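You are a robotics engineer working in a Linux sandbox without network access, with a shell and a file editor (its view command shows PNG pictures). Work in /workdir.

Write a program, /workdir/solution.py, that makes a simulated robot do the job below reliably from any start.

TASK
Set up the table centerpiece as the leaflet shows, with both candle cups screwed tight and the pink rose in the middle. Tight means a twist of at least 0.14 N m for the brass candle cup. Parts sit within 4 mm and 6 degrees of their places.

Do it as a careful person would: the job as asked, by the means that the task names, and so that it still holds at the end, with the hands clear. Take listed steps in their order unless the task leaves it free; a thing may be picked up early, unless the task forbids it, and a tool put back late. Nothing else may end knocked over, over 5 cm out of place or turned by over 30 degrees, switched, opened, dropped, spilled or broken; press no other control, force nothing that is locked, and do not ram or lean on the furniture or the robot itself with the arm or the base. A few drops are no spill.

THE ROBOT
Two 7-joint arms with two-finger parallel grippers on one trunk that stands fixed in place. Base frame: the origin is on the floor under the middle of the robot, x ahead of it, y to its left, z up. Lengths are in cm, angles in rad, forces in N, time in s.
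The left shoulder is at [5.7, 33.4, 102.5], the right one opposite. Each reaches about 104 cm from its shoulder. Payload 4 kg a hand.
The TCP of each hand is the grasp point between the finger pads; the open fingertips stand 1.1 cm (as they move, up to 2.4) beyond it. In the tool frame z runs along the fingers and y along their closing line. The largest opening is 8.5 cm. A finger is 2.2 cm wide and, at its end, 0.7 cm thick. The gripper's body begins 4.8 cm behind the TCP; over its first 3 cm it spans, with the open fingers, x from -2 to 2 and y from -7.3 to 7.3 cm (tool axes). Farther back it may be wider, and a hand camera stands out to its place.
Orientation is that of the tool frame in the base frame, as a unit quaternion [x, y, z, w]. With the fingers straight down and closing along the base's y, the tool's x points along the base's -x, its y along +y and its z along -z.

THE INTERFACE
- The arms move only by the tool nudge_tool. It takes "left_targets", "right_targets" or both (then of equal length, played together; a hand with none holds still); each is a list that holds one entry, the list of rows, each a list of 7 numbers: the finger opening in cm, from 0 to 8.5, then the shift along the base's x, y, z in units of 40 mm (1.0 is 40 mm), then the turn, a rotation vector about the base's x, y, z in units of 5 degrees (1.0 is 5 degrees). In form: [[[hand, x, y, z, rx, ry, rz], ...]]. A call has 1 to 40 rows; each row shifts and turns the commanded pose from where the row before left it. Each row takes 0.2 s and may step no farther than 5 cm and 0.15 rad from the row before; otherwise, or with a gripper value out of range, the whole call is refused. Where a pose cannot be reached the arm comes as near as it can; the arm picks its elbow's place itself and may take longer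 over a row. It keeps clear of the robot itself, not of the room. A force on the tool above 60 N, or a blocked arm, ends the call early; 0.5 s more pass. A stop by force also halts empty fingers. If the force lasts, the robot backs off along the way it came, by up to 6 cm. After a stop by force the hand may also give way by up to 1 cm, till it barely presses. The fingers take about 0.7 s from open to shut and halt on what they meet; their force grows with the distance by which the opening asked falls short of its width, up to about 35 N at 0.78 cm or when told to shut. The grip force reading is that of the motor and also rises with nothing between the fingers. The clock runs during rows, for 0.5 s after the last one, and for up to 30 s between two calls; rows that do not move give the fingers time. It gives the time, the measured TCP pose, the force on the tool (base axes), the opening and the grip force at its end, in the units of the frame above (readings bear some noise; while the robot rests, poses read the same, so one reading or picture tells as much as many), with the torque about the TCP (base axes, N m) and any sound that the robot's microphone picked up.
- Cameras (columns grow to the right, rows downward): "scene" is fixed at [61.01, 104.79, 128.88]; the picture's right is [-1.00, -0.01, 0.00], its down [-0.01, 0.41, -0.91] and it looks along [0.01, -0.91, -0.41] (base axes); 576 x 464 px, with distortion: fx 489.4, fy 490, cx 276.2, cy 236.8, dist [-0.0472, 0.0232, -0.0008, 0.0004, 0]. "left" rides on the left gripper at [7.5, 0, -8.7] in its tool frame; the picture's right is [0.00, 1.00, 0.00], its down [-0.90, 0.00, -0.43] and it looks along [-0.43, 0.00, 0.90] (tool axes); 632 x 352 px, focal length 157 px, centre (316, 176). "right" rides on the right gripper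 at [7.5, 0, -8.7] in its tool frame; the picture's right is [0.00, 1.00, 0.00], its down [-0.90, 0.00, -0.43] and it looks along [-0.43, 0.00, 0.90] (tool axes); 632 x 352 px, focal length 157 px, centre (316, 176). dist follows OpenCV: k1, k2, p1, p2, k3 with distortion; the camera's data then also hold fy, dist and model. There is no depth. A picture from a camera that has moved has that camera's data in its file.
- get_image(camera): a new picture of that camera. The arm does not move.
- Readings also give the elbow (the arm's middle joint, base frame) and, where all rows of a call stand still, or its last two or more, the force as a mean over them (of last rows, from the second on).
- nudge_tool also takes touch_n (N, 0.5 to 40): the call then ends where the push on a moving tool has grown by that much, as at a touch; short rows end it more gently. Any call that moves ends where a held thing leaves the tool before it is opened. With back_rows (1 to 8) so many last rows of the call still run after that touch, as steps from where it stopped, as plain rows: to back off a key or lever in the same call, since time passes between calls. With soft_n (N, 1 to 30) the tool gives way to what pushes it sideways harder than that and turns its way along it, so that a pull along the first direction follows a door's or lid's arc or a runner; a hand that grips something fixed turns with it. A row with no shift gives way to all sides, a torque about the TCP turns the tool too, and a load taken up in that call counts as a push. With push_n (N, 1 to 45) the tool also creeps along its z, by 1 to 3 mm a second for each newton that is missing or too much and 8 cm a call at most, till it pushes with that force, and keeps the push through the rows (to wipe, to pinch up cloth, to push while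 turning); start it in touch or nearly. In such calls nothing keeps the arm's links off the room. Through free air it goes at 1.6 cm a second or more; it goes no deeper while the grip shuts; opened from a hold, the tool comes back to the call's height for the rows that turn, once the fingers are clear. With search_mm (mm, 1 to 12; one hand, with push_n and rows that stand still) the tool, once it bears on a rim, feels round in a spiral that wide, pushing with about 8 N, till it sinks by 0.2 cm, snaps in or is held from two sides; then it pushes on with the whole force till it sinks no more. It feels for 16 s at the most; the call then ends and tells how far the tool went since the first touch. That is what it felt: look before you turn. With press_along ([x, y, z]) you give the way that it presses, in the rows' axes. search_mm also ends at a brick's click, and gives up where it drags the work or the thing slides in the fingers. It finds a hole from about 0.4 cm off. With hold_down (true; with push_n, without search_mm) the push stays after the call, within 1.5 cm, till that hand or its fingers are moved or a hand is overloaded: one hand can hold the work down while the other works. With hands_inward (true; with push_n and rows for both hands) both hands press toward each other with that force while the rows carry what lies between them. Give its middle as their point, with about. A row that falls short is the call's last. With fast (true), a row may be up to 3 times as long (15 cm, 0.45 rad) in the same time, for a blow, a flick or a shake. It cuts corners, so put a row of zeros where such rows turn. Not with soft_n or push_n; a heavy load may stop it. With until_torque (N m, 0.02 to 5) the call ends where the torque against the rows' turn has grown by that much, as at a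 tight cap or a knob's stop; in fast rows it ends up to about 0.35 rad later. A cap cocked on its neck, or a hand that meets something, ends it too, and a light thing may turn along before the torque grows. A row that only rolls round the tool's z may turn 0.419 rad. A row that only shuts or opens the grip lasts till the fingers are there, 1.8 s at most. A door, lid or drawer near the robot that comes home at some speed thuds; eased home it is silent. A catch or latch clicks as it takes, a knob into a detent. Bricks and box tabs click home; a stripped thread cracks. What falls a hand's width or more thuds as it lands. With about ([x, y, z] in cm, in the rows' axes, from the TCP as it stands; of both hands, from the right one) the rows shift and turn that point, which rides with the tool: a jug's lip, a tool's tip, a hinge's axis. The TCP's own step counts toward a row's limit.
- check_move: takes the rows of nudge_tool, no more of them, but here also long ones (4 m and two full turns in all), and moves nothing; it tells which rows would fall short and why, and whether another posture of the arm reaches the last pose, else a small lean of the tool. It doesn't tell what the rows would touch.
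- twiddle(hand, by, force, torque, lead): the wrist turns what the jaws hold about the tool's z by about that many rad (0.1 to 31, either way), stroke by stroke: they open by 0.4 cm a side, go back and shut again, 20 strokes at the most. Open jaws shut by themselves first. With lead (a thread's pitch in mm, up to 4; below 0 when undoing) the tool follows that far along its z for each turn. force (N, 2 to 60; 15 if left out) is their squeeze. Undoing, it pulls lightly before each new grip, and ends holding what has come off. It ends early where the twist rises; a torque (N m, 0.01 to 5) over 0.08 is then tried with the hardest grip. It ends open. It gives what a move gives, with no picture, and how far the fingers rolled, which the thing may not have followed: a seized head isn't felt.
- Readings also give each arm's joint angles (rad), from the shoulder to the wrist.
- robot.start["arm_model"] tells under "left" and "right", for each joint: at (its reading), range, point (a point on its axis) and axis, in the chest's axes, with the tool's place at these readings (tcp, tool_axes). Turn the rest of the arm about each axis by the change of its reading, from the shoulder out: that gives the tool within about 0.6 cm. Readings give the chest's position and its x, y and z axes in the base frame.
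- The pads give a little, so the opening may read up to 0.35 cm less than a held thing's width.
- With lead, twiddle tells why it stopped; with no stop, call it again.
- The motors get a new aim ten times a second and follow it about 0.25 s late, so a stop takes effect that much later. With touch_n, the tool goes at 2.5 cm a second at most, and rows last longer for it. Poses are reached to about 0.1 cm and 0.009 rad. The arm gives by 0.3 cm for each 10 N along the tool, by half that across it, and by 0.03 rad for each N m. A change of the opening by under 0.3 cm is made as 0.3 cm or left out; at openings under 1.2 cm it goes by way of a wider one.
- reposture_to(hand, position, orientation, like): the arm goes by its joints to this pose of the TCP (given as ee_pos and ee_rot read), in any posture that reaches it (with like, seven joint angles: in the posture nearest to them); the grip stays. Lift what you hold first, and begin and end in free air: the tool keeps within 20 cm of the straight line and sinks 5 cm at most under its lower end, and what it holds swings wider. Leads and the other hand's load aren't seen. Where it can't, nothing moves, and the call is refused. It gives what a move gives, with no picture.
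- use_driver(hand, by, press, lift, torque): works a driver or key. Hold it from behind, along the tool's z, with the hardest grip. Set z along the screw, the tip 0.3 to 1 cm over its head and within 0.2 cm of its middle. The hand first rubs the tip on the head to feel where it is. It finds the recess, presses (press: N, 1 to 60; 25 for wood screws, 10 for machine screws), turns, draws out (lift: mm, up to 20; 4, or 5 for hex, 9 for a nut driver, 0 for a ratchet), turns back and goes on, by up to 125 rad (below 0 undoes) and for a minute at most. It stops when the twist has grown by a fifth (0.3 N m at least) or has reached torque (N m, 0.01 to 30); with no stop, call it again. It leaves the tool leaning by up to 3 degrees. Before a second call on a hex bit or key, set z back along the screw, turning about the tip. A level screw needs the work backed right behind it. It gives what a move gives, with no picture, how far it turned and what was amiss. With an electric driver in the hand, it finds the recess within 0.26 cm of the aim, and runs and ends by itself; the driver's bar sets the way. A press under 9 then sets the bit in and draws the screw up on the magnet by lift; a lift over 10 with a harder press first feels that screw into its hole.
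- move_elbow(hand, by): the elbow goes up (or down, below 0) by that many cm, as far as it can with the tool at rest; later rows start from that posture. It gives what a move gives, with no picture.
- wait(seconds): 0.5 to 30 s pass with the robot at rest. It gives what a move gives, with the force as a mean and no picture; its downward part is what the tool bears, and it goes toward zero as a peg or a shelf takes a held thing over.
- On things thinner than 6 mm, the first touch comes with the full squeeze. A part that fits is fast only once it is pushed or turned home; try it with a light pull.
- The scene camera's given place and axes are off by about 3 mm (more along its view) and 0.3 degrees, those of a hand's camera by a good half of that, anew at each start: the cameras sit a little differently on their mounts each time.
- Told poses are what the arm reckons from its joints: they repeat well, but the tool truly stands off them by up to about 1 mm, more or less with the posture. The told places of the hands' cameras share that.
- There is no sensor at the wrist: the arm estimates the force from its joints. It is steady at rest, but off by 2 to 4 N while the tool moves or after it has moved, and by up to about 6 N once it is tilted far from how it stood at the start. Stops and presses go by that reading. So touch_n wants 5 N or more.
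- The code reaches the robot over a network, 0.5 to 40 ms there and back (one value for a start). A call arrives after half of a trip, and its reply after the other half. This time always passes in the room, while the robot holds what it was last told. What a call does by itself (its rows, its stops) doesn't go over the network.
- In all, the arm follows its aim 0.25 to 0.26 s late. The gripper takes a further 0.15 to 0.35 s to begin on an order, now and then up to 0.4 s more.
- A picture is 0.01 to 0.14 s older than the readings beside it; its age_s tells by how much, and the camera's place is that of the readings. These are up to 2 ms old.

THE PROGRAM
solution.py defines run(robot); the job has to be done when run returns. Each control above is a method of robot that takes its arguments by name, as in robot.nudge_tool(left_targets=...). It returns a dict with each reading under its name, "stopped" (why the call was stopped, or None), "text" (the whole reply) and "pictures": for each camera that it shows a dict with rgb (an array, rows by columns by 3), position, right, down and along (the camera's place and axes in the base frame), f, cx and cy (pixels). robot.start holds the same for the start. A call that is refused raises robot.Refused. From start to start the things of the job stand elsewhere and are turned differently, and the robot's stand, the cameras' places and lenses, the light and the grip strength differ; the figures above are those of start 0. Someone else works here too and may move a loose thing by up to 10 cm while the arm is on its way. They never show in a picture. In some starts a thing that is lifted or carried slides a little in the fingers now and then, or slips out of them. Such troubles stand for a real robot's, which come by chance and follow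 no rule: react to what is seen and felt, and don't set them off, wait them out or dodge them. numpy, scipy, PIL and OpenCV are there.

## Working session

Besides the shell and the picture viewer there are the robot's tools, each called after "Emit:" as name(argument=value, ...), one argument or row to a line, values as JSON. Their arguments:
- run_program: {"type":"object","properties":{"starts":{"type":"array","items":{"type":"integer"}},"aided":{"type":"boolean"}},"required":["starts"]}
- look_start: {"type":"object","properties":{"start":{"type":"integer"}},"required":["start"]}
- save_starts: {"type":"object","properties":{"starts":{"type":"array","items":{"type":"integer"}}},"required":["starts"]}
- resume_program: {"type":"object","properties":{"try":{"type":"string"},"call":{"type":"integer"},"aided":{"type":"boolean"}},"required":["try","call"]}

Start 0 reads:
time: 0.0
left_ee_pos: [47.25, 26.98, 106.33]
left_ee_rot: [0.0, 1.0, 0.0, 0.001]
left_ft_force: [0.0, 0.0, 0.0]
left_ft_torque: [0.0, 0.0, 0.0]
left_width: 8.51
left_grasp_force: 0.1
left_joint angles: [-0.635, 0.543, -1.293, 1.475, 0.522, 1.51, 2.496]
left_elbow: [22.48, 46.4, 138.81]
right_ee_pos: [44.27, -12.47, 109.74]
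right_ee_rot: [0.0, 1.0, 0.0, 0.001]
right_ft_force: [0.0, 0.0, 0.0]
right_ft_torque: [0.0, 0.0, 0.0]
right_width: 8.51
right_grasp_force: 0.0
right_joint angles: [0.122, 0.337, -0.541, 1.335, 0.173, 1.513, 2.494]
right_elbow: [19.6, -31.99, 142.3]
chest position: [0.01, 0.01, 102.48]
chest axes: [[1.0, 0.0, 0.0], [0.0, 1.0, 0.0], [0.0, 0.0, 1.0]]
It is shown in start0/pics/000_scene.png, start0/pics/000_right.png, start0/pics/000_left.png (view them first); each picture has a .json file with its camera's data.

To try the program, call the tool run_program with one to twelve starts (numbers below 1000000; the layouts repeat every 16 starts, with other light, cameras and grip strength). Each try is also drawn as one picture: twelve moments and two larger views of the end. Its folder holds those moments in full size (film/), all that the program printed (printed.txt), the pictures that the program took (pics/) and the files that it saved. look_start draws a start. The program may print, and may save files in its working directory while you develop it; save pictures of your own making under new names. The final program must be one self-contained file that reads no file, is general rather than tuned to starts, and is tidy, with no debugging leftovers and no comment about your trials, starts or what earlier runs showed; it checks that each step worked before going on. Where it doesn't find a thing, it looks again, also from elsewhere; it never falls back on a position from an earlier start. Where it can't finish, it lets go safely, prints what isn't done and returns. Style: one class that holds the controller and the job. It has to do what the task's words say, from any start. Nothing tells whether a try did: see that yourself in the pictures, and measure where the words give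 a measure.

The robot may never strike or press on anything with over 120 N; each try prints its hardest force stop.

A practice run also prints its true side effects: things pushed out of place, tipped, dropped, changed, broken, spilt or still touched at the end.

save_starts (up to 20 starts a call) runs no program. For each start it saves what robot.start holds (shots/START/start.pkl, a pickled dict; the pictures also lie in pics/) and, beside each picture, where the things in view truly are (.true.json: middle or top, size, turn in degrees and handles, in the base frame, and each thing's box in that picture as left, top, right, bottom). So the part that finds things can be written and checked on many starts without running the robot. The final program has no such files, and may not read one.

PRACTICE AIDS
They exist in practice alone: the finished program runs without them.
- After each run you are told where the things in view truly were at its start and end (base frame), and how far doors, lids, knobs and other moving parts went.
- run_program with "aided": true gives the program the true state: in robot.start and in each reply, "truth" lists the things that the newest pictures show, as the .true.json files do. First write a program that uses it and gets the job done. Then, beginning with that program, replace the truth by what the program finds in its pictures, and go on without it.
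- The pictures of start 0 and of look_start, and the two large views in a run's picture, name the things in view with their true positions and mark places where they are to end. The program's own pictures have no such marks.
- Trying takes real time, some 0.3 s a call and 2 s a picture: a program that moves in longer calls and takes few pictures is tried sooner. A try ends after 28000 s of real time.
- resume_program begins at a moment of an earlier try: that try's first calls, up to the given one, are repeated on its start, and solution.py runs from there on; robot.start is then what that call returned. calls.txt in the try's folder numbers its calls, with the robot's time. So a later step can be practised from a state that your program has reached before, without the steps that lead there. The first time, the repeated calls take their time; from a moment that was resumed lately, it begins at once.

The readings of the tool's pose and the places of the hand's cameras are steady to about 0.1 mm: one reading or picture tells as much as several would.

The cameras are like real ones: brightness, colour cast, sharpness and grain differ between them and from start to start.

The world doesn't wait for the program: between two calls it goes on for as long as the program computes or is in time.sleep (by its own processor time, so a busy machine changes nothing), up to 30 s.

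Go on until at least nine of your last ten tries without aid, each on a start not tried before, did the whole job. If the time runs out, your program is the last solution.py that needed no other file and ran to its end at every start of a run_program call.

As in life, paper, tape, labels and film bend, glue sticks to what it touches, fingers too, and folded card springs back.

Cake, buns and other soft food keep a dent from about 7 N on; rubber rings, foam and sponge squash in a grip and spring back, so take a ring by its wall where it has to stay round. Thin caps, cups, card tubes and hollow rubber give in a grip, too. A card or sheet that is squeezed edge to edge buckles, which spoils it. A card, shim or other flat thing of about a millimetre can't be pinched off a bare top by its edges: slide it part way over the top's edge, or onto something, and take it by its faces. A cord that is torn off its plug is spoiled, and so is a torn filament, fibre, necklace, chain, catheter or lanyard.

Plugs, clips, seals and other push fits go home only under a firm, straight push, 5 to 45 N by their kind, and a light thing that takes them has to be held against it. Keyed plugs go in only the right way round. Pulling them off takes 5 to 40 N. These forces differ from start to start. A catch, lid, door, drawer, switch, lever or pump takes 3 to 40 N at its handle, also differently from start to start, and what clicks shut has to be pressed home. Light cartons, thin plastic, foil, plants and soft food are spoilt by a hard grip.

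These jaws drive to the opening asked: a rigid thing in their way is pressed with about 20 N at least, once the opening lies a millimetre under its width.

```bash
cd /workdir; ls -laR . | head -50; cat start0/pics/*.json; nproc; free -g; python3 -c "import cv2, scipy, numpy; print(cv2.__version__, scipy.__version__, numpy.__version__)"
```

```text
.:
total 16
drwxr-xr-x  4 agent agent 4096 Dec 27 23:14 .
drwxr-xr-x 22 root  root  4096 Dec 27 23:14 ..
drwxr-xr-x  2 agent agent 4096 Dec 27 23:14 pics
drwxr-xr-x  3 agent agent 4096 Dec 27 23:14 start0

./pics:
total 8
drwxr-xr-x 2 agent agent 4096 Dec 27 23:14 .
drwxr-xr-x 4 agent agent 4096 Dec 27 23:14 ..

./start0:
total 12
drwxr-xr-x 3 agent agent 4096 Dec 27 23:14 .
drwxr-xr-x 4 agent agent 4096 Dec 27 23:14 ..
drwxr-xr-x 2 agent agent 4096 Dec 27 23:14 pics

./start0/pics:
total 1084
drwxr-xr-x 2 agent agent   4096 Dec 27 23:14 .
drwxr-xr-x 3 agent agent   4096 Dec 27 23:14 ..
-rw-r--r-- 1 agent agent    195 Jan  1  1970 000_left.json
-rw-r--r-- 1 agent agent 326246 Jan  1  1970 000_left.png
-rw-r--r-- 1 agent agent    195 Jan  1  1970 000_right.json
-rw-r--r-- 1 agent agent 340056 Jan  1  1970 000_right.png
-rw-r--r-- 1 agent agent    277 Jan  1  1970 000_scene.json
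-rw-r--r-- 1 agent agent 415687 Jan  1  1970 000_scene.png
{"position": [39.72, 27.01, 115.04], "right": [-0.0002, 1.0, -0.0021], "down": [0.9024, 0.0011, 0.4308], "along": [0.4308, -0.0018, -0.9024], "f": 157.2, "cx": 316.0, "cy": 176.0, "age_s": 0.106}{"position": [36.82, -12.42, 118.53], "right": [0.0001, 1.0, -0.0007], "down": [0.9023, 0.0003, 0.4311], "along": [0.4311, -0.0006, -0.9023], "f": 157.2, "cx": 316.0, "cy": 176.0, "age_s": 0.122}{"position": [61.01, 104.79, 128.88], "right": [-0.9999, -0.0132, 0.0], "down": [-0.0054, 0.4109, -0.9117], "along": [0.0121, -0.9116, -0.4109], "f": 489.4, "cx": 276.2, "cy": 236.8, "fy": 490.0, "dist": [-0.0472, 0.0232, -0.0008, 0.0004, 0], "model": "radial", "age_s": 0.121}2
               total        used        free      shared  buff/cache   available
Mem:               3           0           3           0           0           3
Swap:              0           0           0
4.12.0 1.16.1 2.3.5
```

View /workdir/start0/pics/000_scene.png

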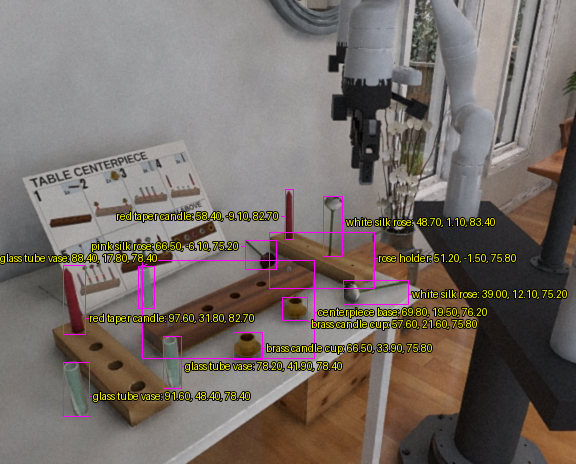

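View /workdir/start0/pics/000_right.png

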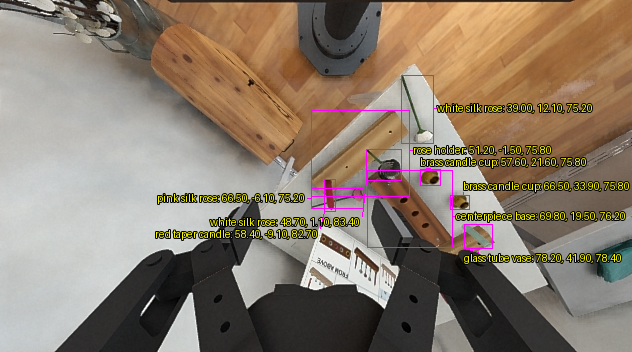

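View /workdir/start0/pics/000_left.png

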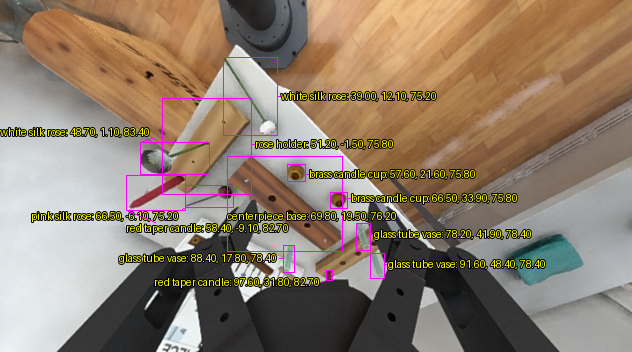

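Emit:
save_starts(
  starts=[0,1,2,3,4,5,6,7,8,9,10,11,12,13,14,15],
)

```text
shots/0: start.pkl, pics/000_scene.true.json, pics/000_right.true.json, pics/000_left.true.json
shots/1: start.pkl, pics/000_scene.true.json, pics/000_right.true.json, pics/000_left.true.json
shots/2: start.pkl, pics/000_scene.true.json, pics/000_right.true.json, pics/000_left.true.json
shots/3: start.pkl, pics/000_scene.true.json, pics/000_right.true.json, pics/000_left.true.json
shots/4: start.pkl, pics/000_scene.true.json, pics/000_right.true.json, pics/000_left.true.json
shots/5: start.pkl, pics/000_scene.true.json, pics/000_right.true.json, pics/000_left.true.json
shots/6: start.pkl, pics/000_scene.true.json, pics/000_right.true.json, pics/000_left.true.json
shots/7: start.pkl, pics/000_scene.true.json, pics/000_right.true.json, pics/000_left.true.json
shots/8: start.pkl, pics/000_scene.true.json, pics/000_right.true.json, pics/000_left.true.json
shots/9: start.pkl, pics/000_scene.true.json, pics/000_right.true.json, pics/000_left.true.json
shots/10: start.pkl, pics/000_scene.true.json, pics/000_right.true.json, pics/000_left.true.json
shots/11: start.pkl, pics/000_scene.true.json, pics/000_right.true.json, pics/000_left.true.json
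shots/12: start.pkl, pics/000_scene.true.json, pics/000_right.true.json, pics/000_left.true.json
shots/13: start.pkl, pics/000_scene.true.json, pics/000_right.true.json, pics/000_left.true.json
shots/14: start.pkl, pics/000_scene.true.json, pics/000_right.true.json, pics/000_left.true.json
shots/15: start.pkl, pics/000_scene.true.json, pics/000_right.true.json, pics/000_left.true.json
```

```bash
cd /workdir; ls shots/0 shots/0/pics; cat shots/0/pics/000_scene.true.json; echo; python3 -c "
import pickle,pprint
d=pickle.load(open('shots/0/start.pkl','rb'))
for k,v in d.items():
    if k=='pictures':
        for c,p in v.items():
            print(c,{a:(b if a!='rgb' else b.shape) for a,b in p.items()})
    else: print(k,':',v)
"
```

```text
shots/0:
pics
start.pkl

shots/0/pics:
000_left.json
000_left.png
000_left.true.json
000_right.json
000_right.png
000_right.true.json
000_scene.json
000_scene.png
000_scene.true.json
{"time_s": 0.0, "things": [{"name": "centerpiece base", "centre": [69.8, 19.5, 76.2], "size": [38.0, 8.5, 4.5], "yaw": -136.0, "tilt": 0, "foot_top_z": [74.0, 78.5], "box": [142, 260, 314, 358]}, {"name": "glass tube vase", "centre": [78.2, 41.9, 78.4], "size": [2.2, 2.2, 8.8], "yaw": -158.0, "tilt": 0, "foot_top_z": [74.0, 82.8], "box": [163, 336, 181, 388]}, {"name": "white silk rose", "centre": [39.0, 12.1, 75.2], "size": [4.2, 4.2, 17.6], "yaw": 118.0, "tilt": 84, "foot_top_z": [71.7, 78.7], "box": [343, 280, 408, 304]}, {"name": "glass tube vase", "centre": [88.4, 17.8, 78.4], "size": [2.2, 2.2, 8.8], "yaw": -162.0, "tilt": 0, "foot_top_z": [74.0, 82.8], "box": [138, 266, 154, 308]}, {"name": "pink silk rose", "centre": [66.5, -6.1, 75.2], "size": [4.2, 4.2, 17.6], "yaw": -159.0, "tilt": 84, "foot_top_z": [71.7, 78.7], "box": [245, 240, 276, 269]},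 {"name": "glass tube vase", "centre": [91.6, 48.4, 78.4], "size": [2.2, 2.2, 8.8], "yaw": 101.0, "tilt": 0, "foot_top_z": [74.0, 82.8], "box": [63, 362, 89, 416]}, {"name": "white silk rose", "centre": [48.7, 1.1, 83.4], "size": [4.2, 4.2, 17.6], "yaw": -57.0, "tilt": 1, "foot_top_z": [74.6, 92.2], "box": [323, 196, 342, 256]}, {"name": "red taper candle", "centre": [97.6, 31.8, 82.7], "size": [2.1, 2.1, 15.0], "yaw": -135.0, "tilt": 0, "foot_top_z": [75.2, 90.2], "box": [63, 265, 85, 334]}, {"name": "red taper candle", "centre": [58.4, -9.1, 82.7], "size": [2.1, 2.1, 15.0], "yaw": -137.0, "tilt": 0, "foot_top_z": [75.2, 90.2], "box": [285, 189, 293, 239]}, {"name": "brass candle cup", "centre": [66.5, 33.9, 75.8], "size": [5.0, 5.0, 3.7], "yaw": 83.0, "tilt": 0, "foot_top_z": [74.0, 77.7], "box": [233, 332, 262, 359]}, {"name": "brass candle cup", "centre": [57.6, 21.6, 75.8], "size": [5.0, 5.0, 3.7], "yaw": -134.0, "tilt": 0, "foot_top_z": [74.0, 77.7], "box": [282, 297, 307, 320]}, {"name": "rose holder", "centre": [51.2, -1.5, 75.8], "size": [7.0, 28.0, 3.6], "yaw": -137.0, "tilt": 0, "foot_top_z": [74.0, 77.6], "box": [269, 232, 374, 288]}]}
stopped : None
text : time: 0.0
left_ee_pos: [47.25, 26.98, 106.33]
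left_ee_rot: [0.0, 1.0, 0.0, 0.001]
left_ft_force: [0.0, 0.0, 0.0]
left_ft_torque: [0.0, 0.0, 0.0]
left_width: 8.51
left_grasp_force: 0.1
left_joint angles: [-0.635, 0.543, -1.293, 1.475, 0.522, 1.51, 2.496]
left_elbow: [22.48, 46.4, 138.81]
right_ee_pos: [44.27, -12.47, 109.74]
right_ee_rot: [0.0, 1.0, 0.0, 0.001]
right_ft_force: [0.0, 0.0, 0.0]
right_ft_torque: [0.0, 0.0, 0.0]
right_width: 8.51
right_grasp_force: 0.0
right_joint angles: [0.122, 0.337, -0.541, 1.335, 0.173, 1.513, 2.494]
right_elbow: [19.6, -31.99, 142.3]
chest position: [0.01, 0.01, 102.48]
chest axes: [[1.0, 0.0, 0.0], [0.0, 1.0, 0.0], [0.0, 0.0, 1.0]]
time : 0.0
left_ee_pos : [47.25, 26.98, 106.33]
left_ee_rot : [0.0, 1.0, 0.0, 0.001]
left_ft_force : [0.0, 0.0, 0.0]
left_ft_torque : [0.0, 0.0, 0.0]
left_width : 8.51
left_grasp_force : 0.1
left_joint angles : [-0.635, 0.543, -1.293, 1.475, 0.522, 1.51, 2.496]
left_elbow : [22.48, 46.4, 138.81]
right_ee_pos : [44.27, -12.47, 109.74]
right_ee_rot : [0.0, 1.0, 0.0, 0.001]
right_ft_force : [0.0, 0.0, 0.0]
right_ft_torque : [0.0, 0.0, 0.0]
right_width : 8.51
right_grasp_force : 0.0
right_joint angles : [0.122, 0.337, -0.541, 1.335, 0.173, 1.513, 2.494]
right_elbow : [19.6, -31.99, 142.3]
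chest position : [0.01, 0.01, 102.48]
chest axes : [[1.0, 0.0, 0.0], [0.0, 1.0, 0.0], [0.0, 0.0, 1.0]]
scene {'position': array([ 61.01, 104.79, 128.88]), 'right': array([-0.9999, -0.0132,  0.    ]), 'down': array([-0.0054,  0.4109, -0.9117]), 'along': array([ 0.0121, -0.9116, -0.4109]), 'f': 489.4, 'cx': 276.2, 'cy': 236.8, 'fy': 490.0, 'dist': array([-0.0472,  0.0232, -0.0008,  0.0004,  0.    ]), 'model': 'radial', 'age_s': 0.121, 'rgb': (464, 576, 3)}
right {'position': array([ 36.82, -12.42, 118.53]), 'right': array([ 1.e-04,  1.e+00, -7.e-04]), 'down': array([9.023e-01, 3.000e-04, 4.311e-01]), 'along': array([ 4.311e-01, -6.000e-04, -9.023e-01]), 'f': 157.2, 'cx': 316.0, 'cy': 176.0, 'age_s': 0.122, 'rgb': (352, 632, 3)}
left {'position': array([ 39.72,  27.01, 115.04]), 'right': array([-2.0e-04,  1.0e+00, -2.1e-03]), 'down': array([0.9024, 0.0011, 0.4308]), 'along': array([ 0.4308, -0.0018, -0.9024]), 'f': 157.2, 'cx': 316.0, 'cy': 176.0, 'age_s': 0.106, 'rgb': (352, 632, 3)}
arm_model : {'left': {'at': [-0.63547, 0.54315, -1.29242, 1.47411, 0.52168, 1.51006, 2.49547], 'range': [[-3.05433, 3.05433], [-2.19911, 2.19911], [-3.05433, 3.05433], [0.03491, 2.53073], [-3.05433, 3.05433], [-2.04204, 2.04204], [-3.05433, 3.05433]], 'point': [[6.0, 33.0, -12.84], [5.68, 33.43, 0.0], [14.05, 40.4, 18.01], [22.48, 46.4, 36.34], [38.77, 33.41, 35.43], [47.2, 27.02, 34.81], [47.22, 26.99, 18.06]], 'axis': [[0.0, 0.0, -1.0], [-0.5935, 0.8048, 0.0], [0.4159, 0.3067, 0.8561], [0.4994, 0.7097, -0.4969], [0.7966, -0.6017, -0.0587], [0.6027, 0.798, 0.0007], [0.002, -0.0007, -1.0]], 'slides': [False, False, False, False, False, False, False], 'tcp': [47.25, 26.98, 3.86], 'tool_axes': [[-1.0, 0.0007, -0.002], [0.0007, 1.0, -0.0007], [0.002, -0.0007, -1.0]]}, 'right': {'at': [0.12252, 0.33702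, -0.54105, 1.33448, 0.17209, 1.51407, 2.4932], 'range': [[-3.05433, 3.05433], [-2.19911, 2.19911], [-3.05433, 3.05433], [0.03491, 2.53073], [-3.05433, 3.05433], [-2.04204, 2.04204], [-3.05433, 3.05433]], 'point': [[6.0, -33.0, -12.84], [6.07, -33.53, 0.0], [13.05, -33.32, 19.85], [19.58, -31.96, 39.82], [35.8, -18.9, 38.79], [44.23, -12.51, 38.21], [44.25, -12.48, 21.46]], 'axis': [[0.0, 0.0, 1.0], [-0.1221, 0.9925, 0.0], [-0.3282, -0.0404, -0.9437], [-0.5871, 0.7914, 0.1703], [-0.7963, -0.6024, 0.0546], [-0.6034, 0.7975, -0.0007], [-0.0021, -0.0007, 1.0]], 'slides': [False, False, False, False, False, False, False], 'tcp': [44.28, -12.47, 7.26], 'tool_axes': [[-1.0, 0.0006, -0.0021], [0.0006, 1.0, 0.0007], [0.0021, 0.0007, -1.0]]}}
```

```bash
cd /workdir; mkdir -p v; python3 -c "
import cv2,numpy as np
for g in range(4):
    ims=[cv2.imread(f'shots/{i}/pics/000_scene.png') for i in range(g*4,g*4+4)]
    print([i.shape for i in ims])
    ims=[cv2.resize(i,None,fx=1.5,fy=1.5,interpolation=cv2.INTER_CUBIC) for i in ims]
    cv2.imwrite(f'v/sc{g}.png',np.vstack([np.hstack(ims[:2]),np.hstack(ims[2:])]))
"
```

```text
[(464, 576, 3), (464, 576, 3), (464, 576, 3), (464, 576, 3)]
[(464, 576, 3), (464, 576, 3), (464, 576, 3), (464, 576, 3)]
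[(464, 576, 3), (464, 576, 3), (464, 576, 3), (464, 576, 3)]
[(464, 576, 3), (464, 576, 3), (464, 576, 3), (464, 576, 3)]
```

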